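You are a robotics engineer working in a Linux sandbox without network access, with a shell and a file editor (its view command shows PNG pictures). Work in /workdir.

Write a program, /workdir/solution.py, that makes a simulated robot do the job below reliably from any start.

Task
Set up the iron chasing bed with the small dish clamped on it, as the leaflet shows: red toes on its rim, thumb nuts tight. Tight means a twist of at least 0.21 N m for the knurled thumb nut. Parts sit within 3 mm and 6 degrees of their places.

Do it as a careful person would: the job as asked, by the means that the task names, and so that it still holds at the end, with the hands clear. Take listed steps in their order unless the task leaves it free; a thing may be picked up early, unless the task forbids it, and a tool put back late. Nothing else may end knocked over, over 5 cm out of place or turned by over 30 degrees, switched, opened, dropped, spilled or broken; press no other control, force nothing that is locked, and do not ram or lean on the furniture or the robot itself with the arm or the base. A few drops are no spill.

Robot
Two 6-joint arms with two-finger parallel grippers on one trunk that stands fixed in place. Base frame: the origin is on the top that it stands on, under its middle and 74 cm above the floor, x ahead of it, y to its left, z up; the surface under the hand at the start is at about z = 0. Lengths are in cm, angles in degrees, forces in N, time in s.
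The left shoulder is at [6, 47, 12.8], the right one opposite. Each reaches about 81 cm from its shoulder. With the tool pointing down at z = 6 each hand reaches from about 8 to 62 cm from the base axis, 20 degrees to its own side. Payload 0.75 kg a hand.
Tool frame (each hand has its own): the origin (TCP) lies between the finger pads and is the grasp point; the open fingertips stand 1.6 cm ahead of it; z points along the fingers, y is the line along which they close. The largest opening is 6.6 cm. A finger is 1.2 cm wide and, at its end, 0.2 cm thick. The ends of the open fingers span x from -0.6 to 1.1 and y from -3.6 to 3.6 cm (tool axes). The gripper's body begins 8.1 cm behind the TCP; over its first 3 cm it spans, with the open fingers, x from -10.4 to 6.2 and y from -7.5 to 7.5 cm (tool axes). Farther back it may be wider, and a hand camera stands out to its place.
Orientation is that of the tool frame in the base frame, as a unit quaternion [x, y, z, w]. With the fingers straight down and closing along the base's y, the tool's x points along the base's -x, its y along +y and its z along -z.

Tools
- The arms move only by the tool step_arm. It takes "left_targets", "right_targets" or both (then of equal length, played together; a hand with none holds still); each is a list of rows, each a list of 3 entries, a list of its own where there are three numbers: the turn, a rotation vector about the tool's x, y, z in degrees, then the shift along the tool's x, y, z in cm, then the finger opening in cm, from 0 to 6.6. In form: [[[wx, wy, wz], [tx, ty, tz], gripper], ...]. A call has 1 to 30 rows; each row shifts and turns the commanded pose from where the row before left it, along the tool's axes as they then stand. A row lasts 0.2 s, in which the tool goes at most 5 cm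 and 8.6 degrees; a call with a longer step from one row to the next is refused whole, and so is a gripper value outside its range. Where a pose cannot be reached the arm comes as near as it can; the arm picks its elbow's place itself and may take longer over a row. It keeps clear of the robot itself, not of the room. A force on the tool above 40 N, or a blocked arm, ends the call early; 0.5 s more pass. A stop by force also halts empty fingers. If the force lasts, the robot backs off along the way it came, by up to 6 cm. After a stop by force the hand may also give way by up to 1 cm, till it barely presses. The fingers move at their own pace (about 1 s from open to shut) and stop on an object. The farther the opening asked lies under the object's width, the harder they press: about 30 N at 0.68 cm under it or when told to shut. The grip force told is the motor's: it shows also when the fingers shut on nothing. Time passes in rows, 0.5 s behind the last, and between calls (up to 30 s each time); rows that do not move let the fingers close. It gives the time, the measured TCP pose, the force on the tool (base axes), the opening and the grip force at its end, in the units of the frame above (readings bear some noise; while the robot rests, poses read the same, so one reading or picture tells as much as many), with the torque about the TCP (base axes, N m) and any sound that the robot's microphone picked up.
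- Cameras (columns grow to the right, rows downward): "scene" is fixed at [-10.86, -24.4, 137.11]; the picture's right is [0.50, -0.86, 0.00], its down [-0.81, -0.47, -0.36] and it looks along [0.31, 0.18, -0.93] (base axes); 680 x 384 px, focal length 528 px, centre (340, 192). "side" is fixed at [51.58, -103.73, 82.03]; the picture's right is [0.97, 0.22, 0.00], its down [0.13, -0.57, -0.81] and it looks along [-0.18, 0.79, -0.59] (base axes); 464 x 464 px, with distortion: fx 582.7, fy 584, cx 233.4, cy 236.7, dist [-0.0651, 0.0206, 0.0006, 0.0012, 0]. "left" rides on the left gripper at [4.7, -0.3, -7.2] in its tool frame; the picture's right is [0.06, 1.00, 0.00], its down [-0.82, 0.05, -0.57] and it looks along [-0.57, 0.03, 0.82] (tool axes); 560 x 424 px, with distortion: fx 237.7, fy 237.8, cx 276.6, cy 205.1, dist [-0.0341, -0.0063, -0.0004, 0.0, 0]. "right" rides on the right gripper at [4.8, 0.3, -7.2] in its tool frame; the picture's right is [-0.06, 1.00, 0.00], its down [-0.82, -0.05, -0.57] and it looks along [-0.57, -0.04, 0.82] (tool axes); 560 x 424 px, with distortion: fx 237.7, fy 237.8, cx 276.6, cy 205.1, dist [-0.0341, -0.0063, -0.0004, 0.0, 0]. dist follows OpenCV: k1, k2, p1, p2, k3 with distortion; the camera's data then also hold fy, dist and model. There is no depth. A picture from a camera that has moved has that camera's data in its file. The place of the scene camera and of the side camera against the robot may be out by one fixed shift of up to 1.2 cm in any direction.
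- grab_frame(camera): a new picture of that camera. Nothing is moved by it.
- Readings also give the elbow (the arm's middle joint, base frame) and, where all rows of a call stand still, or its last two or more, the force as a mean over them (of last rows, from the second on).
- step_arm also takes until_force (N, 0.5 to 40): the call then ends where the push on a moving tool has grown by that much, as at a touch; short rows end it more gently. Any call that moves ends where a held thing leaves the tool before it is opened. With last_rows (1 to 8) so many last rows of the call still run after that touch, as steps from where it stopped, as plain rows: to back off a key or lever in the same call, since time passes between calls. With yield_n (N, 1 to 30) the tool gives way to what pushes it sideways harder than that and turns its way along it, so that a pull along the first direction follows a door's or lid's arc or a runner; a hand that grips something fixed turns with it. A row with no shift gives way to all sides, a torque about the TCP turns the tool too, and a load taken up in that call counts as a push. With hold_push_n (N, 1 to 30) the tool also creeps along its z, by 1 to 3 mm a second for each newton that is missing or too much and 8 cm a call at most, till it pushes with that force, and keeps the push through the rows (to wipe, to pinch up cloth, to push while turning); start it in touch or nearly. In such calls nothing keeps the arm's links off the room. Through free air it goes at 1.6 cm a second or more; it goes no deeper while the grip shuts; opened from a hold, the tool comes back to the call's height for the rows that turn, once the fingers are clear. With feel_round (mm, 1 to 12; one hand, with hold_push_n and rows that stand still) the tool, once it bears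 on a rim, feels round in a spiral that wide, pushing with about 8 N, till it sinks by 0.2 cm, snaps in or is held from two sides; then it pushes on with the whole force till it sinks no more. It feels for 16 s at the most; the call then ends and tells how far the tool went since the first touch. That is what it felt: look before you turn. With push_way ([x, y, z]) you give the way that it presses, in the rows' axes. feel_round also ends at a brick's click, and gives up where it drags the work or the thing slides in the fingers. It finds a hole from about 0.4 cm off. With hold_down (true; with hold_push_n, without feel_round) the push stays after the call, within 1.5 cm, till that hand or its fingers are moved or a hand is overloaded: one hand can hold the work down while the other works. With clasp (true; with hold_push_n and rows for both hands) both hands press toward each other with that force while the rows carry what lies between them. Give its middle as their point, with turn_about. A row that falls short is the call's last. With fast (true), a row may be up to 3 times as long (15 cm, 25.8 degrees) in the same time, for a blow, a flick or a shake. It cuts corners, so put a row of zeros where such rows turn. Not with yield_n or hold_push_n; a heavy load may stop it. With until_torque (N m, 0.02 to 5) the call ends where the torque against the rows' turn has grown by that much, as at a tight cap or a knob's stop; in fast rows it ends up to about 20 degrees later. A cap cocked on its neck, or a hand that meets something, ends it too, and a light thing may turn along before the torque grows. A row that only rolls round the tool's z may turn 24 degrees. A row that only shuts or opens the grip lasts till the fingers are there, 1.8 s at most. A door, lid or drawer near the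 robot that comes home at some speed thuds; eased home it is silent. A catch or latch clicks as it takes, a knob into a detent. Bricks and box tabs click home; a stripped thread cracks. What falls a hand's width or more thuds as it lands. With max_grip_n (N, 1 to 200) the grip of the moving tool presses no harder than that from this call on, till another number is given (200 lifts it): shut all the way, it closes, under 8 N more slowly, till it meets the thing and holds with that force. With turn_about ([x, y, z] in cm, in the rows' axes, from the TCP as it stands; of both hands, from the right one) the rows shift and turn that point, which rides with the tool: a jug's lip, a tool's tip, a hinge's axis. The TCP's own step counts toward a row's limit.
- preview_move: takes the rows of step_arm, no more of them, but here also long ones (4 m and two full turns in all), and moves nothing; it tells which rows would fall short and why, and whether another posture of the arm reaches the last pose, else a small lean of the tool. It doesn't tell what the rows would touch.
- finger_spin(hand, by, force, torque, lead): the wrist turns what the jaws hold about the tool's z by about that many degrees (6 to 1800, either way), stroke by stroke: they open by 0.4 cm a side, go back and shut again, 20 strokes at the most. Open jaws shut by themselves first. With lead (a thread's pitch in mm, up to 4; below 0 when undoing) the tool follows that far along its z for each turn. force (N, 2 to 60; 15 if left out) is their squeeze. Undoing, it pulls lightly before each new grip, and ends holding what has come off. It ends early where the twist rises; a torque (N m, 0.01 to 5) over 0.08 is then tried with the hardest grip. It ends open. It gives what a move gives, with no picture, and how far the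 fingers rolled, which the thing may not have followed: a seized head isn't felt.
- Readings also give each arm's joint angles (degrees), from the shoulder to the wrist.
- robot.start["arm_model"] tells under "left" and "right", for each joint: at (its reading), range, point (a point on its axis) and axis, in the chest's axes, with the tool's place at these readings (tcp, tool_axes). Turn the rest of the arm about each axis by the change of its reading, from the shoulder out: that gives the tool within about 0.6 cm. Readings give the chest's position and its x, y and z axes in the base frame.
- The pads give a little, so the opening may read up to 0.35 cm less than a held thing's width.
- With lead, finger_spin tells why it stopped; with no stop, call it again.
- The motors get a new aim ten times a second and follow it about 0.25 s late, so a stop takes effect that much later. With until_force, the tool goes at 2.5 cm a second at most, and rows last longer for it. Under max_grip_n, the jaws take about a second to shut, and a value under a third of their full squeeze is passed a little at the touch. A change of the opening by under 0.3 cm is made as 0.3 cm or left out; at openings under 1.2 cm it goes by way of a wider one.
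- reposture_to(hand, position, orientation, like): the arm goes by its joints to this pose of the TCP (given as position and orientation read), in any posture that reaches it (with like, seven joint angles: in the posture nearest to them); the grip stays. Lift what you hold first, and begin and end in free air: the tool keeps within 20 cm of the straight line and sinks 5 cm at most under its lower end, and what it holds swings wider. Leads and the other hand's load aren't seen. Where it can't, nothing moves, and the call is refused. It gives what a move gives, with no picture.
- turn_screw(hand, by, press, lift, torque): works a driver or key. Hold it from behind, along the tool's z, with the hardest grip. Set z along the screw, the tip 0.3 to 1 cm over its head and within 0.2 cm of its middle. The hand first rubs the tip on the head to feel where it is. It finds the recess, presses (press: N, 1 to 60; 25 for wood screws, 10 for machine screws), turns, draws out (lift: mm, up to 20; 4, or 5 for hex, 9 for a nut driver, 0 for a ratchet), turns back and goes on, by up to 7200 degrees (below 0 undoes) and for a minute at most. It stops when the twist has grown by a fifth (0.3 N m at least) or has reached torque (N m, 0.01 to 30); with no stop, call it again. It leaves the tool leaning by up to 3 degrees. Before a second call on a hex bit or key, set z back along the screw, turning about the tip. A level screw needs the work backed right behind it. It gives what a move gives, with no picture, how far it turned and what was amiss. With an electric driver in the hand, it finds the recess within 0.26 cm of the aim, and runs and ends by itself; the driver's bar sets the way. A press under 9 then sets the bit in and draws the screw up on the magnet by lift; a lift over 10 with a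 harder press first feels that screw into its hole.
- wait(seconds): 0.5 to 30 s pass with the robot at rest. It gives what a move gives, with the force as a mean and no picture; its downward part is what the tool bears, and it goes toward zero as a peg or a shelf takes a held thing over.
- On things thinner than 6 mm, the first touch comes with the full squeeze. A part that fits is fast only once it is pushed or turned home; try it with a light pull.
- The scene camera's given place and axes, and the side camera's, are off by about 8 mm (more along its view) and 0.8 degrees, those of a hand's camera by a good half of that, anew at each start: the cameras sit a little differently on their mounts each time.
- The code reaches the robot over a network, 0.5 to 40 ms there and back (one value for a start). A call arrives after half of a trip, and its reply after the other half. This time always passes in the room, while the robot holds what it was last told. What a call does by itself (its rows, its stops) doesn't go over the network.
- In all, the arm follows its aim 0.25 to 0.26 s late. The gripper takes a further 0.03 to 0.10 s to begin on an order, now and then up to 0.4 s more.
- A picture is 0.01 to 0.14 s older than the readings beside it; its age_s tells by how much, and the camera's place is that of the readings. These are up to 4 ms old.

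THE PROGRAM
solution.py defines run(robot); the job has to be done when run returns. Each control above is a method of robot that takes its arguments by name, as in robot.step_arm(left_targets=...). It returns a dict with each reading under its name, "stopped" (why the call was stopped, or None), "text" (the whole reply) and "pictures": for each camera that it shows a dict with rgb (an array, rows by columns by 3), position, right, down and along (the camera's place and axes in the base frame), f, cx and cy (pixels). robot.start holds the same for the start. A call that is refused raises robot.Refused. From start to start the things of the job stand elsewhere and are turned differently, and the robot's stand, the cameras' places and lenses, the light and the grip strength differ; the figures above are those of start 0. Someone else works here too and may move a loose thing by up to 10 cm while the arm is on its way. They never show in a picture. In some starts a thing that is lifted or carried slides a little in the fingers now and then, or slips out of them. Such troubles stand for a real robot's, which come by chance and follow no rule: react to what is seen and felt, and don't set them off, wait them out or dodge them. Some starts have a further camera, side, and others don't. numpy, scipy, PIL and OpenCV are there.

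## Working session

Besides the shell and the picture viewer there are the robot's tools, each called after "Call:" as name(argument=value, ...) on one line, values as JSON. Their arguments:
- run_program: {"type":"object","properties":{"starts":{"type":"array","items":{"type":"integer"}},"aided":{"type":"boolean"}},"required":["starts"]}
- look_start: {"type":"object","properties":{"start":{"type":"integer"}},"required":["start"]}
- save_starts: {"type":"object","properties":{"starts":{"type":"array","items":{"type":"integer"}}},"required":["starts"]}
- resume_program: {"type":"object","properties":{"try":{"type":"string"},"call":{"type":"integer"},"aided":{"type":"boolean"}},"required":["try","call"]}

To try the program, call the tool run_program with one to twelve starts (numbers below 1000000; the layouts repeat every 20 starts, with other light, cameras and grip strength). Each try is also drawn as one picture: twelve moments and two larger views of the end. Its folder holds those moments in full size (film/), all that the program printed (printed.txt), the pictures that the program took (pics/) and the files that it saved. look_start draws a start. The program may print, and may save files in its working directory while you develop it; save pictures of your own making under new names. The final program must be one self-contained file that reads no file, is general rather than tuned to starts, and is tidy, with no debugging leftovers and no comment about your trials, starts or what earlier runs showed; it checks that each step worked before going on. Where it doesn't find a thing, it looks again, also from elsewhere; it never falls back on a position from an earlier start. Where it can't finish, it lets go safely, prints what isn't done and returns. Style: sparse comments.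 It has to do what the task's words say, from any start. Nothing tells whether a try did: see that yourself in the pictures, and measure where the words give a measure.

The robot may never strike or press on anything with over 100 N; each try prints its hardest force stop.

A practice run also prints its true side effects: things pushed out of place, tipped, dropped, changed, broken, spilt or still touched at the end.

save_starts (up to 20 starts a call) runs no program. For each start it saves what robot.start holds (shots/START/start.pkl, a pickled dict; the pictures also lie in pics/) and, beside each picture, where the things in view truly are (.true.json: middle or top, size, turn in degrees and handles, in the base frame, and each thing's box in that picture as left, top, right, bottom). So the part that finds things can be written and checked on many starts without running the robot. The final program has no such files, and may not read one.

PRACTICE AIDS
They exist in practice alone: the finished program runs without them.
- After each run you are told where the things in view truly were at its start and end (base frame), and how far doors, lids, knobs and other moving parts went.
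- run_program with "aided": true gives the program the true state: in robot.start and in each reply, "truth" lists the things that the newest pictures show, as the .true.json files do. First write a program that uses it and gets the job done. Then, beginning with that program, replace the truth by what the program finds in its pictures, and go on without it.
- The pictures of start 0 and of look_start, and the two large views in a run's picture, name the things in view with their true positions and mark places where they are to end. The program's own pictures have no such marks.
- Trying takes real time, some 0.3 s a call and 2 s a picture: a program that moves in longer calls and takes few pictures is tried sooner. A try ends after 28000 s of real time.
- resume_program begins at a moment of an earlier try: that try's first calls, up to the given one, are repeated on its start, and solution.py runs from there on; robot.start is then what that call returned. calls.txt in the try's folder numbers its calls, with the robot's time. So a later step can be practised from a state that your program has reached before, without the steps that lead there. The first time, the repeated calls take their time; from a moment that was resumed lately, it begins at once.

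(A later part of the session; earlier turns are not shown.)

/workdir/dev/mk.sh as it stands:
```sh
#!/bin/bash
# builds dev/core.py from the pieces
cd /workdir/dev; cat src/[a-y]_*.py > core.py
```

```bash
cd /workdir; cat dev/src/h_find.py dev/src/i_plan.py dev/src/j_scout.py
```

```text
# ---------------------------------------------------------------- finding things

class Chart:
    """The table from above, blended from views, in log colours against the bed's grey."""
    CELL = 0.2

    def __init__(self, views, room, lift):
        self.points = grid(np.arange(-4, 72, self.CELL), np.arange(-58, 58, self.CELL), [0.0]).reshape(380, 580, 3)
        self.points[..., 2] = cv2.GaussianBlur(room.ground(self.points), (0, 0), 6) + lift
        colour, weight = np.zeros(self.points.shape), np.full(self.points.shape[:2], 1e-6)
        for view in views:
            w = cv2.resize(view.cover(self.points[1::4, 1::4].reshape(-1, 3)).reshape(95, 145), (580, 380)) ** 3
            colour += w[..., None] * view.colour(self.points)
            weight += w
        self.colour, self.seen = np.float32(colour / weight[..., None]), weight > 0.003

    def at(self, image, points):
        cell = np.clip(np.round((points - self.points[0, 0])[..., :2] / self.CELL), 0, (379, 579)).astype(int)
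        return image[cell[..., 0], cell[..., 1]]

    def border(self, edges, guess, spans):
        """The pose near the guess at which wood lies outside the edges and something paler inside."""
        wood = np.where(self.seen, self.colour @ REDDER, np.nan)
        for margin, share in ((0.9, 1.0), (0.4, 0.15)):
            steps = grid(*[np.linspace(-s * share, s * share, n) for s, n in zip(spans, (25, 31, 13))])
            poses = guess @ frame(np.outer(steps[:, 2], Z), steps * [1, 1, 0])
            outside, inside = (self.at(wood, apply(poses, edges[:, :3] + s * edges[:, 6:9])) for s in (margin, -margin))
            score = np.nan_to_num(np.clip(outside - inside, -0.1, 0.2)).mean(1)
            guess = poses[score.argmax()]
        return guess, score.max()

    def blobs(self, cue, inner, outer):
        """How far the colour at the inner radius stands out, on nearly all sides, from that at the outer one."""
        n = int(max(inner, outer) / self.CELL) + 4
        cells = grid(*[np.arange(-n, n + 1) * self.CELL] * 2).reshape(2 * n + 1, 2 * n + 1, 2)
        steps = []
        for side in range(8):
            first, second = ((abs(length(cells) - r) < 0.45) & (np.round(heading(cells) / 45) % 8 == side) for r in (inner, outer))
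            step = cv2.filter2D(self.colour, -1, np.float32(first / first.sum() - second / second.sum()))
            steps.append(step @ cue if cue.any() else length(step) / 0.1)
        return np.sort(steps, 0)[1:4].mean(0) * cv2.erode(np.uint8(self.seen), np.ones((9, 9)))

    def peaks(self, kind, allowed):
        """The likeliest places of a kind of part, best first."""
        score = np.max([self.blobs(*cue) for cue in kind.cues], 0) * allowed
        while score.max() > 1:
            peak = self.points.reshape(-1, 3)[score.argmax()]
            yield peak
            score[apart(self.points, peak) < max(0.7 * kind.shape.radius, 1.6)] = 0


def refit(shape, views, pose, reaches, sigma, others=None):
    cameras = inv(np.array([view.pose for view in views]))
    x, share = fit(shape, views, lambda x: cameras @ (pose @ nudge(x))[:, None], np.zeros(6), np.repeat(sigma, 3), reaches, others)
    return pose @ nudge(x), share


def best_views(views, point, count):
    """Up to count views that show the point well, from different sides."""
    around = point + np.vstack([2 * radial(np.arange(0, 360, 60)), 2 * Z])
    worth = np.array([view.cover(around).min() * 30 / length(spot(view.pose) - point) for view in views])
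    rays, chosen = np.array([spot(view.pose) - point for view in views]), []
    while len(chosen) < count and worth.max() > 0.1:
        chosen.append(views[worth.argmax()])
        worth = worth * np.minimum(angle(rays, rays[worth.argmax()]) / 25, 1)
    return chosen


def lie_of(kind, views, room, point, others=None):
    """Tries every way in which the part could lie with its mark near the point; gives the best pose and its share."""
    offsets = grid(*[np.linspace(-1.5, 1.5, 11)] * 2, [0.0])
    tries = []
    for lie in kind.lies:
        middles = (point - lie[:3, :3] @ kind.mark) * [1, 1, 0] + offsets
        hull = middles[:, None] + apply(lie, kind.shape.hull)
        middles[:, 2] = (room.ground(hull) - hull[..., 2]).max(1)
        found, total = sum(view.sweep(kind.shape, lie, middles) for view in views)
        tries.append(((found / (total + 3)).max(), shift(middles[(found / (total + 3)).argmax()]) @ lie))
    starts = [pose for _, pose in sorted(tries, key=lambda t: -t[0])[:8]]
    for seat in room.seats_near(kind, point, 3.5):
        starts += [shift(height * Z) @ seat for height in np.arange(0, kind.entry + 0.3, 0.4)]
    scale = np.mean([30 / length(spot(view.pose) - point) for view in views])
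    fits = [refit(kind.shape, views, pose, (3 * scale, 2 * scale, 2, 2), (0.4, 10), others) for pose in starts]
    return max(fits, key=lambda f: f[1])


def in_hand(view, part, held):
    """The held part's pose in the tool frame, which may have slid or swung between the pads, and its share."""
    sigma = np.array([0.3, 0.06, 0.3, 8 if part.kind is DISH else 2, 10, 2])
    starts = grid([0, -0.4, 0.4], [0], [0, -0.4, 0.4], [0, -6, 6] if part.kind is DISH else [0], [0, -14, 14], [0])
    fits = [fit(part.shape, [view], lambda x: (inv(view.arm.mount) @ nudge(x) @ held)[:, None], start, sigma / 2,
                (6, 4, 2, 2), mean=start * 0.8) for start in starts]
    x, share = max(fits, key=lambda f: f[1] - 0.015 * length(f[0] / sigma))
    return nudge(x) @ held, share


# ---------------------------------------------------------------- planning

class Move:
    """One pick and place. pick and grasp are the tool's pose on the part as it lies and as it is to lie."""

    def __init__(self, cost, arm, part, pick, opening, index, goal, final):
        self.cost, self.arm, self.part, self.pick, self.opening = cost, arm, part, pick, float(opening)
        self.grasp, self.width, self.goal, self.final = part.kind.grasps[index], part.kind.widths[index], goal, final
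        self.origin, self.held = part.pose, self.width


def free_places(room, arms, part):
    """A few level spots, clear of everything and handy for the arms, with their costs."""
    r = max(part.shape.radius, 1.8)
    spots = grid(np.arange(9, 46, 1.5), np.arange(-30, 38, 1.5), [0.0])
    spots[:, 2] = room.ground(spots)
    level = np.ptp(room.ground(spots[:, None] + (r + 1.5) * radial(np.arange(0, 360, 30))), axis=1) == 0
    things = room.fixed + [(Bed.disc, room.bed)] + [(p.shape, p.pose) for p in room.parts if p is not part]
    gap = np.min([apart(spots, spot(pose)) - shape.radius for shape, pose in things]
                 + [room.sheet.gap(apply(inv(room.leaflet), spots))], 0) - r
    cost = (np.maximum(6 - gap, 0) / 2) ** 2 + apart(spots, spot(part.pose)) / 30
    for arm in arms:
        cost += (np.maximum(abs(apart(spots, arm.shoulder) - 42) - 11, 0) / 3.5) ** 2
    cost[(gap < 1.2) | ~level] = np.inf
    places = []
    while len(places) < 4 and cost.min() < np.inf:
        places.append((spots[cost.argmin()], cost.min()))
        cost[apart(spots, places[-1][0]) < 5] = np.inf
    return places


def plan(room, arms, arm, part, seat):
    """The cheapest move by which this arm takes the part to its seat, or else a stage nearer to it."""
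    kind = part.kind
    picks = pairs(part.pose @ kind.turns, kind.grasps)
    openings = [np.minimum(np.tile(kind.widths, len(kind.turns)) + margin, WIDE) for margin in (1.6, 0.7)]
    askew = ((picks[:, 2, 1] - np.tile(kind.grasps[:, 2, 1], len(kind.turns))) / 0.3) ** 2
    cost = np.array([room.cost(arm, picks, opening, part, backs=(0, 3.5)) + askew + 2 * i
                     for i, opening in enumerate(openings)]).reshape(-1, len(kind.grasps))
    best, pick_cost = cost.argmin(0), cost.min(0) + kind.costs
    pitch = angle(kind.grasps[:, :3, 2], -Z)

    def costs_at(hand, goals, rows, rise=0.0):
        tools = pairs(goals, kind.grasps[rows])
        total = room.cost(hand, tools, np.tile(np.minimum(kind.widths[rows] + 0.8, WIDE), len(goals)), part, backs=(0, 3))
        total[~hand.solve(shift(rise * Z) @ tools)[1]] = np.inf
        return total.reshape(len(goals), -1)

    def towards(goals, usable, extra, rise=0.0):
        rows = np.flatnonzero(usable & (pick_cost < np.inf))
        if len(rows):
            total = costs_at(arm, goals, rows, rise) + pick_cost[rows] + np.reshape(extra, (-1, 1))
            i, j = np.unravel_index(total.argmin(), total.shape)
            k = best[rows[j]] * len(kind.grasps) + rows[j]
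            moves.append(Move(total[i, j], arm, part, inv(part.pose) @ picks[k % len(picks)], np.ravel(openings)[k],
                              rows[j], goals[i], rise > 0))

    moves, goals, rise = [], shift(kind.drop * Z) @ seat @ kind.spins, kind.entry - kind.drop + 1.2
    steep = pitch < (11 if kind is NUT else 31)
    towards(goals, steep, 0, rise)
    if not moves or moves[0].cost > 6:
        last = min(arms, key=lambda hand: costs_at(hand, goals, np.flatnonzero(steep), rise).min())
        for place, extra in free_places(room, {arm, last}, part):
            upright = shift(place - Z * kind.shape.bottom) @ YAWS
            onward = costs_at(last, upright, np.flatnonzero(pitch < 16)).min(1)
            towards(upright, pitch < 53, 8 + extra + (onward.min() if kind.round else onward))
            if part.pose[2, 2] < -0.5 and kind.round:
                on_edge = pairs(shift(place + Z * kind.shape.radius) @ YAWS @ about(Y, 90), about(Z, [0, 180]))
                onward = np.min([costs_at(hand, on_edge, np.flatnonzero(abs(pitch - 45) < 8)).min(1) for hand in arms], 0)
                towards(on_edge, pitch > 120, 16 + extra + onward.reshape(-1, 2).min(1).repeat(2))
    return min((move for move in moves if move.cost < np.inf), key=lambda move: move.cost, default=None)


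# ---------------------------------------------------------------- looking round

class Scout:
    """Moves the arms about, calibrates them and keeps track of what lies where."""

    def __init__(self, robot):
        self.left, self.right = self.arms = [Arm(robot, "left"), Arm(robot, "right")]
        self.room, self.busy = Room(self.arms), self.left

    def travel(self, arm, goal):
        self.park(self.left if arm is self.right else self.right)
        self.busy = arm
        arm.follow(self.room.way(arm, goal), 2.5 if arm.load else 3.5)

    def park(self, arm):
        rest = shift(arm.shoulder * [1, 0.88, 0] + [31, 0, 24]) @ DOWN
        if length(spot(arm.tool()) - spot(rest)) > 8:
            arm.follow(self.room.way(arm, rest))

    def arm_near(self, point):
        return self.left if point[1] > -3 else self.right

    def look_from(self, arm, tools):
        """A list with the picture from the first of these tool poses that the arm gets to."""
        arm.grip = WIDE
        for tool in tools[:3]:
            try:
                self.travel(arm, tool)
                return [arm.look()]
            except Trouble as trouble:
                print(trouble)
        return []

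    def close_views(self, arm, target, distance, count=2):
        """Pictures of the target from different sides."""
        tools, cost = self.room.viewpoints(arm, target, [distance, distance + 3])
        rays, views = spot(tools @ arm.mount) - target, []
        cost = 0.5 * cost + (angle(rays, Z) / 30) ** 2 + length(rays) / 6
        for _ in range(count * (len(tools) > 0)):
            views += self.look_from(arm, tools[np.argsort(cost + abs(arm.solve(tools)[0] - arm.q).max(1) / 60)])
            cost += (np.maximum(42 - angle(rays, spot(arm.tool() @ arm.mount) - target), 0) / 10) ** 2
        return views

    def calibration_views(self, arm, count):
        """Pictures of the bed from the postures that tell most about the arm's errors."""
        tools, cost = self.room.viewpoints(arm, spot(self.room.bed), (19, 24, 31))
        keep = (spot(tools)[:, 2] > 14) & (angle(spot(tools @ arm.mount) - spot(self.room.bed), Z) < 42)
        tools, cost = tools[keep], cost[keep]
        q = arm.solve(tools)[0]
        moved = inv(tools)[:, None] @ arm.tool(q[:, None], arm.errors + np.diag(arm.SPREAD) * 0.01)
        slopes = np.concatenate([spot(moved) / 0.05, turn_of(moved) / 0.12], -1) / 0.01
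        gains, known, chosen = slopes @ np.swapaxes(slopes, 1, 2), np.eye(len(arm.SPREAD)), []
        for _ in range(min(count, len(tools))):
            chosen.append(np.argmax(np.linalg.slogdet(known + gains)[1] - 0.12 * cost))
            known = known + gains[chosen[-1]]
            cost[chosen[-1]] += 99
        views = []
        while chosen:
            nearest = min(chosen, key=lambda i: abs(q[i] - arm.q).max())
            chosen.remove(nearest)
            views += self.look_from(arm, tools[[nearest]])
        if len(views) < 4:
            raise Trouble(f"the {arm.side} camera cannot get round the bed")
        return views

    def get_bearings(self):
        """Finds the bed and calibrates both arms on it; gives the pictures taken."""
        room, taken = self.room, []
        for target in np.array([[32, 6, 2], [28, -8, 2], [30, 22, 2], [44, 6, 2], [20, 6, 2]], float):
            found = [find_bed(view, target, 22) for view in self.close_views(self.left, target, 33, 1)]
            if found and found[0][1] > 0.22:
                break
        else:
            raise Trouble("the bed was not found")
        room.bed = shift(found[0][0])
        room.leaflet = shift(spot(room.bed) * [1, 1, 0] + 13 * X)
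        for arm, count in ((self.left, 10), (self.right, 9)):
            for attempt in range(3):
                views = self.calibration_views(arm, count + 2 * attempt)
                jaws = fit_mount(arm, views)
                for view in views:
                    view.update()
                bed, share = calibrate(arm, views, room.bed, arm is self.right)
                if jaws > 0.6 and share > 0.4:
                    break
                if share < 0.3:
                    arm.errors = 0 * arm.errors
            if share < 0.3:
                raise Trouble(f"the {arm.side} arm could not be calibrated")
            room.bed, room.leaflet = bed, shift(spot(bed) * [1, 1, 0] + 15 * X)
            taken += views
        room.bed = square_up(self.left, self.right, room.bed)
        for view in taken:
            view.update()
        return taken

    def survey(self, views, middle, radius):
        """Adds pictures until every spot within the radius at which a part could lie has been seen well twice."""
        points = grid(np.arange(5, 60, 2.0), np.arange(-48, 53, 2.0), [1.5])
        reach = np.min([apart(points, arm.shoulder) for arm in self.arms], 0)
        points = points[(reach < 64) & (apart(points, middle) < radius) & self.room.vacant(points)]
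        points[:, 2] += self.room.ground(points)
        need = np.maximum(np.full(len(points), 1.7) - sum(view.cover(points) for view in views), 0)
        near = np.exp(-(length(points[:, None] - points) / 6) ** 2)
        for arm in sorted(self.arms, key=lambda a: a is not self.busy):
            mine = np.array([self.arm_near(p) is arm for p in points], bool)
            while (urgency := near @ need * mine * (need > 0.5)).max(initial=0) > 3:
                target = urgency.argmax()
                tools, cost = self.room.viewpoints(arm, points[target], (22, 28))
                tools, cost = tools[cost.argsort()[:300]], np.sort(cost)[:300]
                cameras = tools @ arm.mount
                for view in views:
                    cost += np.maximum(12 - length(spot(cameras) - spot(view.pose)), 0)
                gain = np.minimum(arm.view.cover(points, cameras), need).sum(1) / (1 + cost / 15)
                for view in self.look_from(arm, tools[np.argsort(-gain)]):
                    views.append(view)
                    need -= view.cover(points)
                need = np.maximum(need - 0.6 * (near[target] > 0.7), 0)

    def find_surroundings(self, views):
        room = self.room
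        chart, middle = Chart(views, room, 0.7), spot(room.bed) * [1, 1, 0]
        board, contrast = chart.border(BOARD.rims[BOARD.rims[:, 2] > 0], shift(middle), (8, 14, 7))
        if contrast > 0.04:
            room.board = board
        leaflet, contrast = chart.border(line(-21 * Y, 21 * Y, -X), shift(middle + 22 * X), (9, 17, 9))
        if contrast > 0.1:
            room.leaflet, room.sheet.half_width = leaflet, 21.6

    def missing(self, kind):
        return KINDS[kind] - sum(part.kind is kind for part in self.room.parts)

    def examine(self, arm, kind, point):
        """Looks closely for a part whose mark is near the point; gives its pose or None."""
        views = self.close_views(arm, point, 15 + 1.5 * kind.shape.radius * (kind.shape.radius > 4))
        if len(views) > 1:
            others = [(p.shape, p.pose) for p in self.room.parts if p.placed and p.kind is not kind]
            pose, share = lie_of(kind, views, self.room, point, others)
            if share > kind.sure:
                return pose

    def take_stock(self, middle=Z, radius=200, views=()):
        """Finds the loose parts afresh, all over the table or around a point."""
        room, views = self.room, list(views)
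        room.parts = [p for p in room.parts if p.placed or apart(spot(p.pose), middle) > radius - 6]
        room.floor = TALLEST
        self.survey(views, middle, radius)
        if room.board is None:
            self.find_surroundings(views)
        chart = Chart(views, room, 1.3)
        for kind in filter(self.missing, KINDS):
            allowed = room.vacant(chart.points) & (apart(chart.points, middle) < radius + 5)
            found, peaks = [], list(islice(chart.peaks(kind, allowed), self.missing(kind) + 4))
            for peak in peaks + [spot(seat) for seat in room.seats_near(kind, middle, 3)]:
                seen = best_views(views, peak, 4)
                if seen:
                    pose, share = lie_of(kind, seen, room, peak)
                    found.append((share * (1 if len(seen) > 1 else 0.6), pose))
            for share, pose in sorted(found, key=lambda f: -f[0]):
                if self.missing(kind) and share > kind.sure - 0.12 and self.is_new(pose):
                    if share < kind.sure + 0.1:
                        pose = self.examine(self.arm_near(spot(pose)), kind, apply(pose, kind.mark[None])[0])
                    if pose is not None and self.is_new(pose):
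                        room.parts.append(Part(kind, pose))
        room.floor = 0

    def is_new(self, pose):
        return all(length(spot(pose) - spot(part.pose)) > 1.6 for part in self.room.parts)

    def search(self, middle):
        """Looks for whatever is missing, first around the point and then everywhere."""
        for radius in (17, 200):
            if any(self.missing(kind) for kind in KINDS):
                self.take_stock(middle, radius)
```

```bash
cd /workdir; cat dev/src/k_job.py; cat dev/hook2.py; cat dev/dryplan.py
```

```text
# ---------------------------------------------------------------- the job

class Job(Scout):
    # Where a part that does not go on is tried next: sideways, and turned about its stud.
    PROBES = [(np.zeros(3), 0)] * 2 + [(r * radial(a), t) for r, a, t in zip(
        [0.15] * 5 + [0.3] * 7, np.arange(12) * 144, [3, -3, 0, 6, -6, 0] * 2)]

    def __init__(self, robot):
        super().__init__(robot)
        self.move, self.lost_at = None, Z

    def lose(self, part, why):
        if part in self.room.parts:
            self.room.parts.remove(part)
        self.lost_at = spot(part.pose)
        return Trouble(f"the {part.kind.name} {why}")

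    def choose(self, kind, seat):
        """Looks closely at a loose part of this kind; gives it and its next move, if it needs one."""
        room = self.room
        loose = [p for p in room.parts if p.kind is kind and not p.placed]
        if not loose:
            self.lost_at = spot(seat)
            raise Trouble(f"no {kind.name} was found")
        for part in sorted(loose, key=lambda p: apart(spot(p.pose), spot(seat))):
            moves = [plan(room, self.arms, arm, part, seat) for arm in self.arms]
            arms = [move.arm for move in sorted(filter(None, moves), key=lambda move: move.cost)]
            for arm in arms or [self.arm_near(spot(part.pose))]:
                pose = self.examine(arm, kind, apply(part.pose, kind.mark[None])[0])
                if pose is None:
                    raise self.lose(part, "is no longer where it was")
                part.put(pose)
                if apart(spot(pose), spot(seat)) < 0.3 and kind is not DISH and self.is_seated(arm, part, kind.loose(seat)):
                    return part, None
                move = plan(room, self.arms, arm, part, seat)
                if move:
                    return part, move
        raise self.lose(part, "cannot be gripped where it lies")

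    def pick(self, move):
        arm, part = move.arm, move.part
        arm.grip = move.opening
        self.travel(arm, part.pose @ move.pick @ shift(-3.5 * Z))
        pose, share = refit(part.shape, [arm.look()], part.pose, (7, 4, 2, 2), (0.2, 1), self.neighbours(part))
        if share < part.kind.sure:
            raise self.lose(part, "has moved")
        part.pose = move.origin = pose
        grasp = pose @ move.pick
        arm.slide(grasp @ shift(-0.8 * Z), 1.2)
        arm.settle(grasp @ shift(-0.8 * Z), 0.12, 0.3, 3)
        arm.slide(grasp, 0.6, free=False)
        arm.settle(grasp, 0.12, 0.15, 2)
        miss = spot(inv(arm.tool()) @ grasp)
        arm.set_grip(0)
        if not -0.45 < arm.opening - move.width < 0.4:
            self.let_go(arm, move.opening)
            raise self.lose(part, "was not gripped")
        arm.load, move.held, self.move = (part, shift(miss * [1, 0, 1]) @ inv(move.grasp)), arm.opening, move
        on_pin = bool(self.room.seats_near(part.kind, spot(part.pose), 1))
        arm.back_off(Z, max(2.5, (part.kind.entry + 0.8) * on_pin))

    def neighbours(self, part):
        return [(p.shape, p.pose) for p in self.room.parts if p is not part and apart(spot(p.pose), spot(part.pose)) < 14]

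    def let_go(self, arm, opening):
        arm.set_grip(min(opening, WIDE))
        arm.load = self.move = None
        arm.back_off(-arm.tool()[:3, 2], 4)

    def holds(self, move):
        return move.arm.opening > min(move.held - 0.25, 0.8 * move.held)

    def aim(self, move):
        """Looks at the held part and gives the tool pose that brings it to its goal."""
        arm, part, goal = move.arm, move.part, move.goal
        view = arm.look()
        held, share = in_hand(view, part, arm.load[1])
        if not self.holds(move) or share < 0.25:
            raise Trouble(f"the {part.kind.name} has slipped")
        arm.load, part.pose = (part, held), arm.tool() @ held
        if move.final:
            goal = shift(self.bed_drift([view], goal, part)) @ goal
        tools = goal @ part.kind.spins @ inv(held)
        cost = self.room.cost(arm, shift(0.3 * Z) @ tools, arm.opening + 0.4, part)
        cost += length(turn_of(inv(arm.tool()) @ tools)) / 4
        if cost.min() > 20:
            raise Trouble(f"the {part.kind.name} sits askew in the fingers")
        return tools[cost.argmin()]

    def bed_drift(self, views, seat, part):
        """How far the seat lies from its reckoned place, by the bed's edges in these views."""
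        others = [(p.shape, p.pose) for p in self.room.parts if p.placed or p is part]
        bed, share = refit(Bed(), views, self.room.bed, (4, 3, 2, 2), (0.1, 0.2), others)
        return (spot(bed @ inv(self.room.bed) @ seat) - spot(seat)) * (share > 0.25)

    def set_down(self, move):
        arm = move.arm
        self.travel(arm, shift(2 * Z) @ move.goal @ inv(arm.load[1]))
        self.release_at(move, self.aim(move))

    def release_at(self, move, tool):
        arm = move.arm
        arm.slide(shift(0.6 * Z) @ tool, 0.8)
        arm.settle(shift(0.6 * Z) @ tool, 0.3, 0.2, 2)
        arm.slide(shift(-0.25 * Z) @ tool, 0.3, free=False)
        move.part.put(arm.tool() @ arm.load[1])
        self.let_go(arm, move.width + 1.2)

    def thread_on(self, move):
        """Lowers the held part onto its seat, and probes around where it catches on the way."""
        arm, kind = move.arm, move.part.kind
        entry = height = kind.entry - kind.drop
        self.travel(arm, shift((entry + 1.2) * Z) @ move.goal @ inv(arm.load[1]))
        stud = shift(apply(move.goal, STUD_HOLE * X[None])[0])
        for sideways, turn in self.PROBES:
            tool = shift(sideways) @ stud @ about(Z, turn * (not kind.round)) @ inv(stud) @ self.aim(move)
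            above = shift((height + 0.3) * Z) @ tool
            if length(turn_of(inv(arm.tool()) @ above)) > 4:
                arm.slide(shift(0.6 * Z) @ above)
            arm.slide(above, 0.6, free=height > entry - 0.4)
            if height > entry - 0.4:
                arm.settle(above, 0.05, 0.15)
            for depth in [*np.arange(height - 0.9, 0.2, -1.2), -0.33]:
                arm.slide(shift(depth * Z) @ tool, 0.3, free=False)
                height = min((spot(arm.tool()) - spot(tool))[2], entry)
                if height > max(depth + 0.62, min(0.45, entry / 2)):
                    break
            else:
                return
            arm.slide(shift((height + 0.5) * Z) @ tool, 0.5, free=False)
        raise Trouble(f"the {kind.name} does not go onto its seat")

    def misplacement(self, views, part, seat):
        """How far the part lies from its seat in these views: the shift, the turn, and the fit's share."""
        pose, share = refit(part.shape, views, part.pose, (7, 4, 2, 2), (0.3, 3), self.neighbours(part))
        turn = angle(pose[:3, 2], Z) if part.kind.round else length(turn_of(inv(seat) @ pose))
        return spot(pose) - spot(seat) - self.bed_drift(views, seat, part), turn, share

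    def is_seated(self, arm, part, seat):
        """Checks the part from where the hand is and, if that leaves doubt, from two more sides."""
        for closer in (False, True):
            views = self.close_views(arm, spot(seat), 15 + part.shape.radius) if closer else [arm.look()]
            off, turn, share = self.misplacement(views or [arm.view], part, seat)
            if share > part.kind.sure - 0.05 * closer and length(off) < 0.28 and turn < 5.5:
                return True
        return False

    def centre_dish(self, arm, dish, seat, tool):
        """Takes the dish by its rim again, where the tool let go of it, and shifts it until it is centred."""
        for attempt in range(6):
            views = self.close_views(arm, spot(seat), 22, 3)
            off, turn, share = self.misplacement(views or [arm.view], dish, seat)
            if share < DISH.sure or turn > 4 or length(off) > 1:
                return False
            if length(off[:2]) < 0.12 + 0.02 * attempt:
                return True
            arm.grip, off[2] = 2.0, 0
            self.travel(arm, tool @ shift(-3 * Z))
            arm.slide(tool @ shift(-0.8 * Z))
            arm.settle(tool, 0.08, 0.12, 4)
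            along = tool[:3, 0] * ((spot(arm.tool()) - spot(tool)) @ tool[:3, 0])
            arm.set_grip(0)
            arm.settle(shift(along - off) @ tool, 0.04, 0.3, 6)
            tool = arm.tool()
            self.let_go(arm, 1.8)
        return False

    def twist(self, arm):
        """Winds the wrist up in small steps and tells whether the nut withstands the full twist."""
        twists = []
        for _ in range(16):
            arm.roll(1.4, rest=3)
            twists.append(-np.dot(arm.reply[arm.side + "_moment"], arm.tool()[:3, 2]))
            if min(twists[-2:]) > 0.33:
                return True
        return np.median(twists[-5:]) > 0.26

    def tighten(self, nut, seat):
        """Runs the nut down its stud, stroke by stroke, and twists it tight."""
        room, options = self.room, []
        for arm in self.arms:
            for lean, span in ((0, 140), (0, 100), (2, 120), (4, 80), (6, 60), (9, 45), (12, 35)):
                hold = about(Z, heading(spot(seat) - arm.shoulder)) @ about(Y, -lean) @ DOWN @ shift(-1.45 * Z)
                tools = shift(spot(seat)) @ hold @ about(Z, np.linspace(-span, span, 15))
                cost = room.cost(arm, tools, 3.8, nut, comfort=0.1, backs=(0, 2.5)).max()
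                options.append((cost + 0.5 * lean + 280 / span + (arm is not self.busy), arm, hold, span))
        cost, arm, hold, span = min(options, key=lambda option: option[0])
        if cost == np.inf:
            raise Trouble("neither hand can turn a thumb nut")
        arm.grip = 3.8
        self.travel(arm, shift(spot(seat)) @ hold @ shift(-2.5 * Z))
        pose, share = refit(nut.shape, [arm.look()], nut.pose, (7, 4, 2, 2), (0.2, 1), self.neighbours(nut))
        tool = shift(spot(seat) + (spot(pose) - spot(seat)) * [1, 1, 0] * (share > NUT.sure)) @ hold
        arm.slide(tool, 0.6)
        for _ in range(int(2200 / span)):
            arm.roll(-span - arm.q[5] - arm.errors[5])
            arm.settle(shift(spot(tool) - spot(arm.tool())) @ arm.tool(), 0.15, 0.15, 3)
            arm.set_grip(0)
            if abs(arm.opening - 2.6) > 0.4:
                break
            if arm.roll(2 * span, 12, 2, until_torque=0.2) and self.twist(arm):
                return self.let_go(arm, 3.8)
            arm.set_grip(3.8)
        self.let_go(arm, 3.8)
        raise Trouble("a thumb nut does not draw tight")

    def seat(self, move, seat):
        arm, part = move.arm, move.part
        self.thread_on(move)
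        tool, part.pose = arm.tool(), seat
        self.let_go(arm, move.width + 1.0)
        if not (self.centre_dish(arm, part, seat, tool) if part.kind is DISH else self.is_seated(arm, part, seat)):
            raise self.lose(part, "does not sit right")

    def recover(self):
        """After a trouble: puts back what is still held, and finds again what is lost."""
        move, arm = self.move, self.busy
        if move:
            arm.set_grip(0)
            move.part.pose = arm.tool() @ arm.load[1]
            if self.holds(move):
                if move.final and apart(spot(move.part.pose), spot(move.goal)) < 1:
                    arm.back_off(Z, max(move.goal[2, 3] + move.part.kind.entry + 1 - move.part.pose[2, 3], 0.5))
                tool = move.origin @ move.pick
                hull = apply(tool @ arm.load[1], move.part.shape.hull)
                tool = shift(Z * max((self.room.ground(hull) - hull[:, 2]).max(), 0)) @ tool
                self.travel(arm, shift(2 * Z) @ tool)
                return self.release_at(move, tool)
            self.lose(move.part, "fell")
            arm.load = self.move = None
        arm.back_off(Z, 2)
        self.search(self.lost_at)

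    def install(self, kind, seat):
        """Brings one part to its seat, by way of the table where it has to be turned or handed over."""
        troubles = []
        while len(troubles) < 20 and sum(troubles) < 9:
            try:
                if any(troubles[-1:]):
                    self.recover()
                part, move = self.choose(kind, seat)
                if move:
                    self.pick(move)
                    self.seat(move, kind.loose(seat)) if move.final else self.set_down(move)
                if not move or move.final:
                    part.pose, part.placed = kind.loose(seat), True
                    return part
                troubles.append(False)
            except Trouble as trouble:
                print(trouble)
                troubles.append(True)
        raise Trouble(f"a {kind.name} could not be put in place")

    def complete(self, kind, seat):
        part = self.install(kind, seat)
        if kind is NUT:
            self.tighten(part, seat)
            part.pose = seat
            if not self.is_seated(self.busy, part, seat):
                print("a thumb nut has stopped short of its clamp finger")

    def assemble(self):
        self.take_stock(views=self.get_bearings())
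        for kind, seat in seats(self.room.bed):
            self.complete(kind, seat)

    def withdraw(self):
        if self.move:
            self.recover()
        for arm in sorted(self.arms, key=lambda a: a is not self.busy):
            arm.grip = max(arm.opening, arm.grip)
            self.park(arm)


def run(robot):
    job = Job(robot)
    for step in (job.assemble, job.withdraw):
        try:
            step()
        except (Trouble, robot.Refused) as trouble:
            print(f"Not finished: {trouble}")


# ================================================================ dev hook
import pickle,time,sys,traceback
np.set_printoptions(precision=2,suppress=True,linewidth=190)
NAMES={'stake':STAKE,'ring':RING,'pillar':PILLAR,'dish':DISH,'finger':FINGER,'nut':NUT}
class Spy:
    def __init__(s,r): s.r=r; s.start=r.start; s.Refused=r.Refused; s.n=0; s.pics=[]; s.truth=r.start.get('truth'); s.tag=[]; s.job=None
    def __getattr__(s,name):
        def call(**kw):
            s.n+=1; out=getattr(s.r,name)(**kw)
            if name=='grab_frame':
                c=kw['camera']; a=getattr(s.job,c); s.truth=out.get('truth'); p=dict(out['pictures'][c]); p['rgb']=None
                s.pics.append(dict(n=s.n,tag='/'.join(s.tag),cam=c,pic=p,truth=s.truth,reply={c+'_opening':a.opening},load=(a.load[0].kind.name,a.load[1]) if a.load else None))
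            elif out['stopped']: print('   #',s.n,out['stopped'][:110])
            else:
                extra=[l for l in out['text'].split('\n') if l and not l.startswith(('left_','right_','clock','chest','left joints','right joints'))]
                if extra: print('   #',s.n,extra)
            return out
        return call
def state(job):
    r=job.room
    return dict(arms=[{k:v for k,v in a.__dict__.items() if k not in('robot','load','view')} for a in job.arms],bed=r.bed,board=r.board,leaflet=r.leaflet,hw=r.sheet.half_width,
        parts=[(p.kind.name,p.pose,p.placed) for p in r.parts],n=job.robot.n,tb=job.tb,busy=job.busy.side)
def restore(job,st):
    for a,d in zip(job.arms,st['arms']): a.__dict__.update(d)
    r=job.room; r.floor=0; r.bed,r.board,r.leaflet=st['bed'],st['board'],st['leaflet']; r.sheet.half_width=st['hw']; job.tb=st['tb']; job.robot.n=st['n']; job.busy=getattr(job,st['busy']); r.parts=[]
    for n,pose,placed in st['parts']:
        p=Part([k for k in KINDS if k.name==n][0],pose); p.pose=pose; p.placed=placed; r.parts.append(p)
JOB=None
def logged(owner,name,show=None):
    glob=isinstance(owner,dict); f=owner[name] if glob else getattr(owner,name)
    def g(*a,**k):
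        JOB.robot.tag.append(name)
        try: out=f(*a,**k)
        finally: JOB.robot.tag.pop()
        if show:
            try: text=show(out,*a,**k)
            except Exception as e: text=repr(e)
            if text: print(f'  {JOB.robot.n} {name}',text)
        return out
    owner.__setitem__(name,g) if glob else setattr(owner,name,g)
def vs_truth(kind,pose):
    s=JOB; T=[t for t in s.robot.truth or [] if NAMES.get(t['name'].split()[-1]) is kind]
    if not T or s.tb is None: return f'tilt {angle(pose[:3,2],Z):.0f}'
    t=min(T,key=lambda t:length(spot(s.world(t))-spot(pose))); return f'T{spot(pose)-spot(s.world(t))} tilt {angle(pose[:3,2],Z):.0f}/{t["tilt"]}'
def brief(o,job,kind,seat):
    part,m=o
    if not m: return 'already seated'
    P=part.pose@m.pick; D=m.goal@m.grasp
    return f'{kind.name} {m.arm.side} cost {m.cost:.1f} final {m.final} open {m.opening:.1f} tilt {angle(P[:3,2],-Z):.0f}->{angle(D[:3,2],-Z):.0f} from {spot(part.pose)} to {spot(m.goal)} q {m.arm.solve(D)[0].round()}'
G=globals()
logged(G,'calibrate',lambda o,arm,*a:f'{arm.side} {o[1]:.2f} {arm.errors[:6]} {spot(o[0])}')
logged(G,'fit_mount',lambda o,*a:f'{o:.2f}')
logged(G,'lie_of',lambda o,kind,views,*a:f'{kind.name} {spot(o[0])} sh {o[1]:.2f} {vs_truth(kind,o[0])}' if 'examine' in JOB.robot.tag else None)
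logged(G,'in_hand',lambda o,view,part,held:f'sh {o[1]:.2f} d {spot(o[0])-spot(held)} {turn_of(o[0]@inv(held)).round(1)} op {view.opening} {vs_truth(part.kind,view.arm.tool()@o[0])}')
logged(G,'refit',lambda o,shape,views,pose,*a:f'sh {o[1]:.2f} d {spot(o[0])-spot(pose)}' if JOB.robot.tag[-1:] in(['pick'],['tighten'],['bed_drift']) else None)
logged(Scout,'take_stock',lambda o,job,*a,**k:f'missing {[(k.name,job.missing(k)) for k in KINDS if job.missing(k)]} cpu {time.process_time():.0f}')
for n in('examine','search','survey','get_bearings'): logged(Scout,n)
for n in('aim','bed_drift','thread_on','set_down','recover','tighten','centre_dish','is_seated'): logged(Job,n)
logged(Job,'choose',brief)
logged(Job,'pick',lambda o,job,m:f'held {m.held} F {m.arm.reply[m.arm.side+"_finger_force"]}')
logged(Job,'misplacement',lambda o,job,views,part,seat:f'{len(views)} off {o[0]} turn {o[1]:.1f} sh {o[2]:.2f} seat-{vs_truth(part.kind,seat)}')
logged(Job,'twist',lambda o,job,arm:f'{o} {arm.reply[arm.side+"_moment"]} q6 {arm.q[5]:.0f}')
logged(Arm,'slide',lambda o,arm,pose,*a,**k:f'miss {spot(arm.tool())-spot(pose)} z {arm.tool()[2,3]:.2f}' if JOB.robot.tag[-1:]==['thread_on'] else None)
logged(Arm,'roll',lambda o,arm,by,*a,**k:f'stopped at q6 {arm.q[5]:.0f}' if o else None)
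class Dev(Job):
    def __init__(s,robot):
        global JOB
        JOB=s; s.tb=None; s.robot=robot; robot.job=s; Job.__init__(s,robot); s.states={}; s.step=0
        b=[t for t in robot.truth or [] if 'chasing bed' in t['name']]
        if b: s.tb=(np.array(b[0]['centre']),b[0]['yaw'])
    def mark(s,name):
        s.states[name]=pickle.loads(pickle.dumps(state(s))); print(f'== {name} call {s.robot.n} cpu {time.process_time():.0f}')
    def world(s,t):
        c,yaw=s.tb; d=(turn_of(s.room.bed)[2]-(yaw+90)+60)%120-60
        return shift(spot(s.room.bed)*[1,1,0])@about(Z,d)@shift(np.array(t['centre'])-c*[1,1,0])@about(Z,t['yaw'])
    def install(s,kind,seat):
        s.mark(f'{sum(p.placed for p in s.room.parts)}'); return Job.install(s,kind,seat)
def run(robot):
    spy=Spy(robot); steps=None
    if RESUME:
        L=pickle.load(open(f'/workdir/runs/{RESUME[0]}/log.pkl','rb')); spy.start=L['start']
    job=Dev(spy)
    def rest():
        restore(job,L['states'][RESUME[1]]); [setattr(a,'view',a.look()) for a in job.arms]
        all_seats=seats; job.take_stock0=job.take_stock
        for kind,seat in seats(job.room.bed)[int(RESUME[1]):]: job.complete(kind,seat)
    for step in(rest if RESUME else job.assemble,job.withdraw):
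        try: step()
        except Trouble as e: print('NOT FINISHED',e)
        except Exception: traceback.print_exc(file=sys.stdout)
    job.mark('end'); pickle.dump(dict(pics=spy.pics,states=job.states,start=dict(spy.start)),open('log.pkl','wb'))
"plans all moves on true layouts with perfect arms"
import sys,types,pickle,json,glob,time; sys.path.insert(0,'/workdir/dev')
from core import *
np.set_printoptions(precision=1,suppress=True,linewidth=190)
NAMES={'stake':STAKE,'ring':RING,'pillar':PILLAR,'dish':DISH,'finger':FINGER,'nut':NUT}
def setup(n):
    r=types.SimpleNamespace(start=pickle.load(open(f'/workdir/shots/{n}/start.pkl','rb'))); T={}
    for f in glob.glob(f'/workdir/shots/{n}/pics/*.true.json'):
        j=json.load(open(f))
        for t in (j if isinstance(j,list) else j.get('things',j)): T[t['name'],tuple(t['centre'])]=t
    job=Job(r); room=job.room; room.floor=0
    for t in T.values():
        P=shift(t['centre'])@about(Z,t['yaw'])
        if 'chasing bed' in t['name']: room.bed=shift([*t['centre'][:2],2.8])@about(Z,(t['yaw']+90+60)%120-60)
        if 'board' in t['name']: room.board=shift(-.5*Z)@P@about(Z,90)
        if 'leaflet' in t['name']: room.leaflet=shift([t['centre'][0]-9.9,t['centre'][1],0])@about(Z,t['yaw']+90); room.sheet.half_width=21.6
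    for t in T.values():
        k=NAMES.get(t['name'].split()[-1])
        if k:
            C=[shift(t['centre'])@about(radial(a),t['tilt'])@about(Z,t['yaw']) for a in range(0,360,10)]
            if t['tilt']==90: C=[shift(t['centre'])@about(Z,t['yaw']+a)@about(X,90) for a in(0,90,180,270)]
            def sunk(P): h=apply(P,k.shape.hull); return (room.ground(h)-h[:,2]).max()
            room.parts.append(Part(k,min(C,key=lambda P:round(sunk(P),1))))
    return job
if __name__=='__main__':
  for n in map(int,sys.argv[1:]):
    job=setup(n); room=job.room; print('layout',n,spot(room.bed),len(room.parts)); t0=time.time()
    for kind,seat in seats(room.bed):
        loose=[p for p in room.parts if p.kind is kind and not p.placed]
        if not loose: continue
        part=min(loose,key=lambda p:apart(spot(p.pose),spot(seat))); out=f'  {kind.name} {spot(part.pose)} t{angle(part.pose[:3,2],Z):.0f}:'; big=False
        for _ in range(5):
            m=min(filter(None,[plan(room,job.arms,a,part,seat) for a in job.arms]),key=lambda m:m.cost,default=None)
            if not m: out+=' NO PLAN'; big=True; break
            P=part.pose@m.pick; D=m.goal@m.grasp; big|=m.cost>5
            out+=f' | {m.arm.side} {m.cost:.1f} {angle(P[:3,2],-Z):.0f}->{angle(D[:3,2],-Z):.0f}'+(f' q3 {m.arm.solve(D)[0][2]:.0f}' if m.final else f' to {spot(m.goal)}'); part.put(m.goal)
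            if m.final: break
        if big: print(out)
        part.placed=True; part.pose=seat
    print('  t',round(time.time()-t0))
```

```bash
cd /workdir; dev/mk.sh; cp dev/core.py solution.py; grep -v "slide miss" runs/011_start202/printed.txt | tail -60 | cut -c1-330
```

```text
  392 refit sh 0.66 d [ 0.11 -0.11  0.06]
   # 436 stopped in row 4 (left hand): the torque grew by the amount asked; the commanded pose is now the measured one
  436 roll stopped at q6 -125
  445 twist True [-0.28, -0.05, 0.39] q6 -118
  448 refit sh 0.47 d [ 0.16 -0.08  0.03]
  448 misplacement 1 off [ 0.02 -0.01  0.05] turn 1.0 sh 0.54 seat-T[-0.1   0.   -0.05] tilt 0/0
== 10 call 448 cpu 51
  453 lie_of thumb nut [ 13.42 -15.52   0.94] sh 0.67 T[-0.04  0.04  0.04] tilt 2/0
  453 choose thumb nut right cost 0.5 final True open 4.4 tilt 10->10 from [ 13.42 -15.52   0.94] to [27.7   9.58  8.8 ] q [69. 62. 24.  2. 86. -7.]
  455 refit sh 0.70 d [-0.    0.03 -0.06]
  460 pick held 2.62 F 33.1
  462 in_hand sh 0.74 d [-0.11 -0.01  0.01] [ 0.1  0.1 -0. ] op 2.62 T[0.02 0.18 0.08] tilt 0/0
  462 refit sh 0.57 d [ 0.01 -0.01  0.02]
  475 refit sh 0.53 d [0.02 0.02 0.01]
  475 misplacement 1 off [0.02 0.04 0.02] turn 0.3 sh 0.70 seat-T[-0.   -0.03  0.  ] tilt 0/0
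  478 refit sh 0.66 d [ 0.03 -0.05 -0.03]
   # 519 stopped in row 4 (left hand): the torque grew by the amount asked; the commanded pose is now the measured one
  519 roll stopped at q6 -124
  529 twist True [0.13, 0.02, 0.37] q6 -116
  532 refit sh 0.47 d [0.02 0.01 0.04]
  532 misplacement 1 off [0.04 0.02 0.06] turn 0.7 sh 0.59 seat-T[-0.   -0.03 -0.05] tilt 0/0
== 11 call 532 cpu 53
  537 lie_of thumb nut [ 18.41 -36.92   1.42] sh 0.40 T[-0.14  0.09  0.12] tilt 92/90
  537 choose thumb nut right cost 26.6 final False open 3.5 tilt 48->53 from [ 18.41 -36.92   1.42] to [ 31.5  -30.     1.85] q [ 53.  42.  91. -28.  94. 152.]
   # 538 ["right hand out of reach, approached as far as the arm can: row 20 (row 20: the arm would meet the robot's body; short by 1.4 cm and 0.0 degrees)"]
the right arm was stopped: out of reach
  543 lie_of thumb nut [ 18.38 -36.95   1.37] sh 0.54 T[-0.17  0.06  0.07] tilt 90/90
  543 choose thumb nut right cost 26.6 final False open 3.5 tilt 46->53 from [ 18.38 -36.95   1.37] to [ 31.5  -30.     1.85] q [ 53.  42.  91. -28.  94. 152.]
   # 544 ["right hand out of reach, approached as far as the arm can: row 12 (row 12: the arm would meet the robot's body; short by 0.1 cm and 5.0 degrees)"]
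the right arm was stopped: out of reach
  549 lie_of thumb nut [ 18.39 -36.92   1.38] sh 0.39 T[-0.16  0.09  0.08] tilt 92/90
  549 choose thumb nut right cost 26.9 final False open 3.5 tilt 48->53 from [ 18.39 -36.92   1.38] to [ 28.5  -25.5    1.85] q [ 60.  45.  85. -23.  98. 156.]
   # 550 ["right hand out of reach, approached as far as the arm can: row 18 (row 18: the arm would meet the robot's body; short by 1.0 cm and 0.0 degrees)"]
the right arm was stopped: out of reach
  555 lie_of thumb nut [ 18.37 -36.94   1.41] sh 0.50 T[-0.18  0.07  0.11] tilt 89/90
  555 choose thumb nut right cost 26.2 final False open 3.5 tilt 46->53 from [ 18.37 -36.94   1.41] to [ 31.5  -30.     1.85] q [ 53.  42.  91. -28.  94. 152.]
   # 556 ["right hand out of reach, approached as far as the arm can: row 13 (row 13: the arm would meet the robot's body; short by 0.2 cm and 5.0 degrees)"]
the right arm was stopped: out of reach
  561 lie_of thumb nut [ 18.41 -36.94   1.41] sh 0.39 T[-0.15  0.07  0.11] tilt 90/90
  561 choose thumb nut right cost 26.4 final False open 3.5 tilt 47->53 from [ 18.41 -36.94   1.41] to [ 31.5  -30.     1.85] q [ 53.  42.  91. -28.  94. 152.]
   # 562 ["right hand out of reach, approached as far as the arm can: row 18 (row 18: the arm would meet the robot's body; short by 0.4 cm and 0.0 degrees)"]
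the right arm was stopped: out of reach
  567 lie_of thumb nut [ 18.39 -36.96   1.39] sh 0.55 T[-0.16  0.05  0.09] tilt 89/90
  567 choose thumb nut right cost 26.3 final False open 3.5 tilt 46->53 from [ 18.39 -36.96   1.39] to [ 31.5  -30.     1.85] q [ 53.  42.  91. -28.  94. 152.]
   # 568 ["right hand out of reach, approached as far as the arm can: row 13 (row 13: the arm would meet the robot's body; short by 0.1 cm and 4.0 degrees)"]
the right arm was stopped: out of reach
  573 lie_of thumb nut [ 18.4  -36.95   1.39] sh 0.40 T[-0.15  0.06  0.09] tilt 91/90
  573 choose thumb nut right cost 26.6 final False open 3.5 tilt 47->53 from [ 18.4  -36.95   1.39] to [ 31.5  -30.     1.85] q [ 53.  42.  91. -28.  94. 152.]
   # 574 ["right hand out of reach, approached as far as the arm can: row 18 (row 18: the arm would meet the robot's body; short by 0.3 cm and 0.0 degrees)"]
the right arm was stopped: out of reach
  579 lie_of thumb nut [ 18.38 -36.93   1.35] sh 0.54 T[-0.18  0.08  0.05] tilt 89/90
  579 choose thumb nut right cost 26.7 final False open 3.5 tilt 46->53 from [ 18.38 -36.93   1.35] to [ 28.5  -25.5    1.85] q [ 60.  45.  85. -23.  98. 156.]
   # 580 ["right hand out of reach, approached as far as the arm can: row 13 (row 13: the arm would meet the robot's body; short by 0.1 cm and 3.0 degrees)"]
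the right arm was stopped: out of reach
  585 lie_of thumb nut [ 18.38 -36.95   1.4 ] sh 0.41 T[-0.17  0.06  0.1 ] tilt 90/90
  585 choose thumb nut right cost 26.4 final False open 3.5 tilt 47->53 from [ 18.38 -36.95   1.4 ] to [ 31.5  -30.     1.85] q [ 53.  42.  91. -28.  94. 152.]
   # 586 ["right hand out of reach, approached as far as the arm can: row 18 (row 18: the arm would meet the robot's body; short by 0.6 cm and 0.0 degrees)"]
the right arm was stopped: out of reach
NOT FINISHED a thumb nut could not be put in place
== end call 587 cpu 74
```

Call:
run_program(starts=[206,200])

```text
start 206: the program ran to its end; ended at 1452 s after 677 calls; force stops 0; side effects: none; picture: runs/012_start206/film.png
truly, at the start (base frame, cm): iron chasing bed middle [36.3, 10.0, 4.7], turned -91.0 degrees; round steel stake middle [49.3, -21.4, 1.8], turned 128.0 degrees; wooden backing ring middle [44.3, -10.7, 1.8], turned -91.0 degrees; small scribed dish middle [43.0, 44.6, 2.0], turned 112.0 degrees; clamp pillar middle [30.1, 46.3, 2.8], turned -42.0 degrees; red-toed clamp finger middle [35.1, -13.6, 1.5], turned -53.0 degrees; clamp pillar middle [22.6, 45.0, 2.8], turned 5.0 degrees; red-toed clamp finger middle [37.0, -26.0, 1.5], turned -165.0 degrees; clamp pillar middle [26.0, 43.9, 2.8], turned -92.0 degrees; red-toed clamp finger middle [41.8, -19.1, 1.5], turned 166.0 degrees; knurled thumb nut middle [20.0, 4.3, 1.0], turned 68.0 degrees; knurled thumb nut middle [25.2, -27.2, 1.9], turned -179.0 degrees; knurled thumb nut middle [27.4, -21.1, 1.9], turned -91.0 degrees; beige felt board middle [36.3, 10.0, 0.5], turned -91.0 degrees; leaflet middle [64.5, 5.1, 13.3], turned -90.0 degrees
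truly, at the end (base frame, cm): iron chasing bed middle [36.3, 9.9, 4.7], turned -91.0 degrees; round steel stake middle [36.3, 10.0, 3.6], turned -178.0 degrees; wooden backing ring middle [36.3, 9.9, 3.6], turned 46.0 degrees; small scribed dish middle [36.5, 9.9, 5.4], turned 123.0 degrees; clamp pillar middle [32.3, 17.3, 4.6], turned -81.0 degrees; red-toed clamp finger middle [45.3, 9.6, 6.9], turned -1.0 degrees; clamp pillar middle [31.8, 2.8, 4.6], turned -87.0 degrees; red-toed clamp finger middle [31.5, 2.3, 6.9], turned -122.0 degrees; clamp pillar middle [44.8, 9.7, 4.6], turned -84.0 degrees; red-toed clamp finger middle [32.0, 17.8, 6.9], turned 118.0 degrees; knurled thumb nut middle [44.8, 9.7, 8.2], turned -45.0 degrees; knurled thumb nut middle [31.9, 2.7, 8.2], turned 171.0 degrees; knurled thumb nut middle [32.3, 17.4, 8.2], turned -38.0 degrees; beige felt board middle [36.3, 9.9, 0.5], turned -91.0 degrees
the left arm cannot reach that far
the left arm cannot reach that far
the left arm was stopped: stopped in row 6 (left hand): the held thing left the tool; the commanded pose is now the measured one
the left arm was stopped: out of reach
the right arm was stopped: stopped in row 3 (right hand): the held thing left the tool; the commanded pose is now the measured one

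start 200: the program ran to its end; ended at 1291 s after 632 calls; force stops 0; side effects: none; picture: runs/012_start200/film.png
truly, at the start (base frame, cm): iron chasing bed middle [36.0, 2.5, 4.7], turned -90.0 degrees; round steel stake middle [36.2, -28.8, 1.8], turned -45.0 degrees; wooden backing ring middle [44.5, -18.0, 1.8], turned -90.0 degrees; small scribed dish middle [40.9, 30.8, 2.0], turned -119.0 degrees; clamp pillar middle [18.1, 16.9, 1.8], turned -146.0 degrees; red-toed clamp finger middle [47.6, -29.9, 1.5], turned 161.0 degrees; clamp pillar middle [17.4, -3.4, 0.9], turned 91.0 degrees; red-toed clamp finger middle [43.5, -35.3, 1.5], turned 160.0 degrees; clamp pillar middle [24.3, 31.1, 2.8], turned 25.0 degrees; red-toed clamp finger middle [33.3, -21.4, 1.5], turned 165.0 degrees; knurled thumb nut middle [25.6, -19.1, 1.9], turned 165.0 degrees; knurled thumb nut middle [19.6, -33.5, 0.9], turned 129.0 degrees; knurled thumb nut middle [26.4, -24.4, 1.9], turned 82.0 degrees; beige felt board middle [36.0, 2.5, 0.5], turned -90.0 degrees; leaflet middle [62.8, 4.0, 13.3], turned -92.0 degrees
truly, at the end (base frame, cm): iron chasing bed middle [36.0, 2.5, 4.7], turned -90.0 degrees; round steel stake middle [36.0, 2.6, 3.6], turned -23.0 degrees; wooden backing ring middle [36.0, 2.6, 3.6], turned -57.0 degrees; small scribed dish middle [35.9, 2.6, 5.4], turned -141.0 degrees; clamp pillar middle [31.7, 9.9, 4.6], turned -128.0 degrees; red-toed clamp finger middle [31.5, 10.4, 6.9], turned 120.0 degrees; clamp pillar middle [44.4, 2.4, 4.6], turned 128.0 degrees; red-toed clamp finger middle [31.5, -5.3, 6.9], turned -120.0 degrees; clamp pillar middle [31.7, -4.8, 4.6], turned -1.0 degrees; red-toed clamp finger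 middle [45.0, 2.6, 6.9], turned -2.0 degrees; knurled thumb nut middle [44.4, 2.5, 8.5], turned -48.0 degrees; knurled thumb nut middle [31.8, -4.8, 8.2], turned 162.0 degrees; knurled thumb nut middle [31.8, 9.8, 8.2], turned 132.0 degrees
a thumb nut has stopped short of its clamp finger
```

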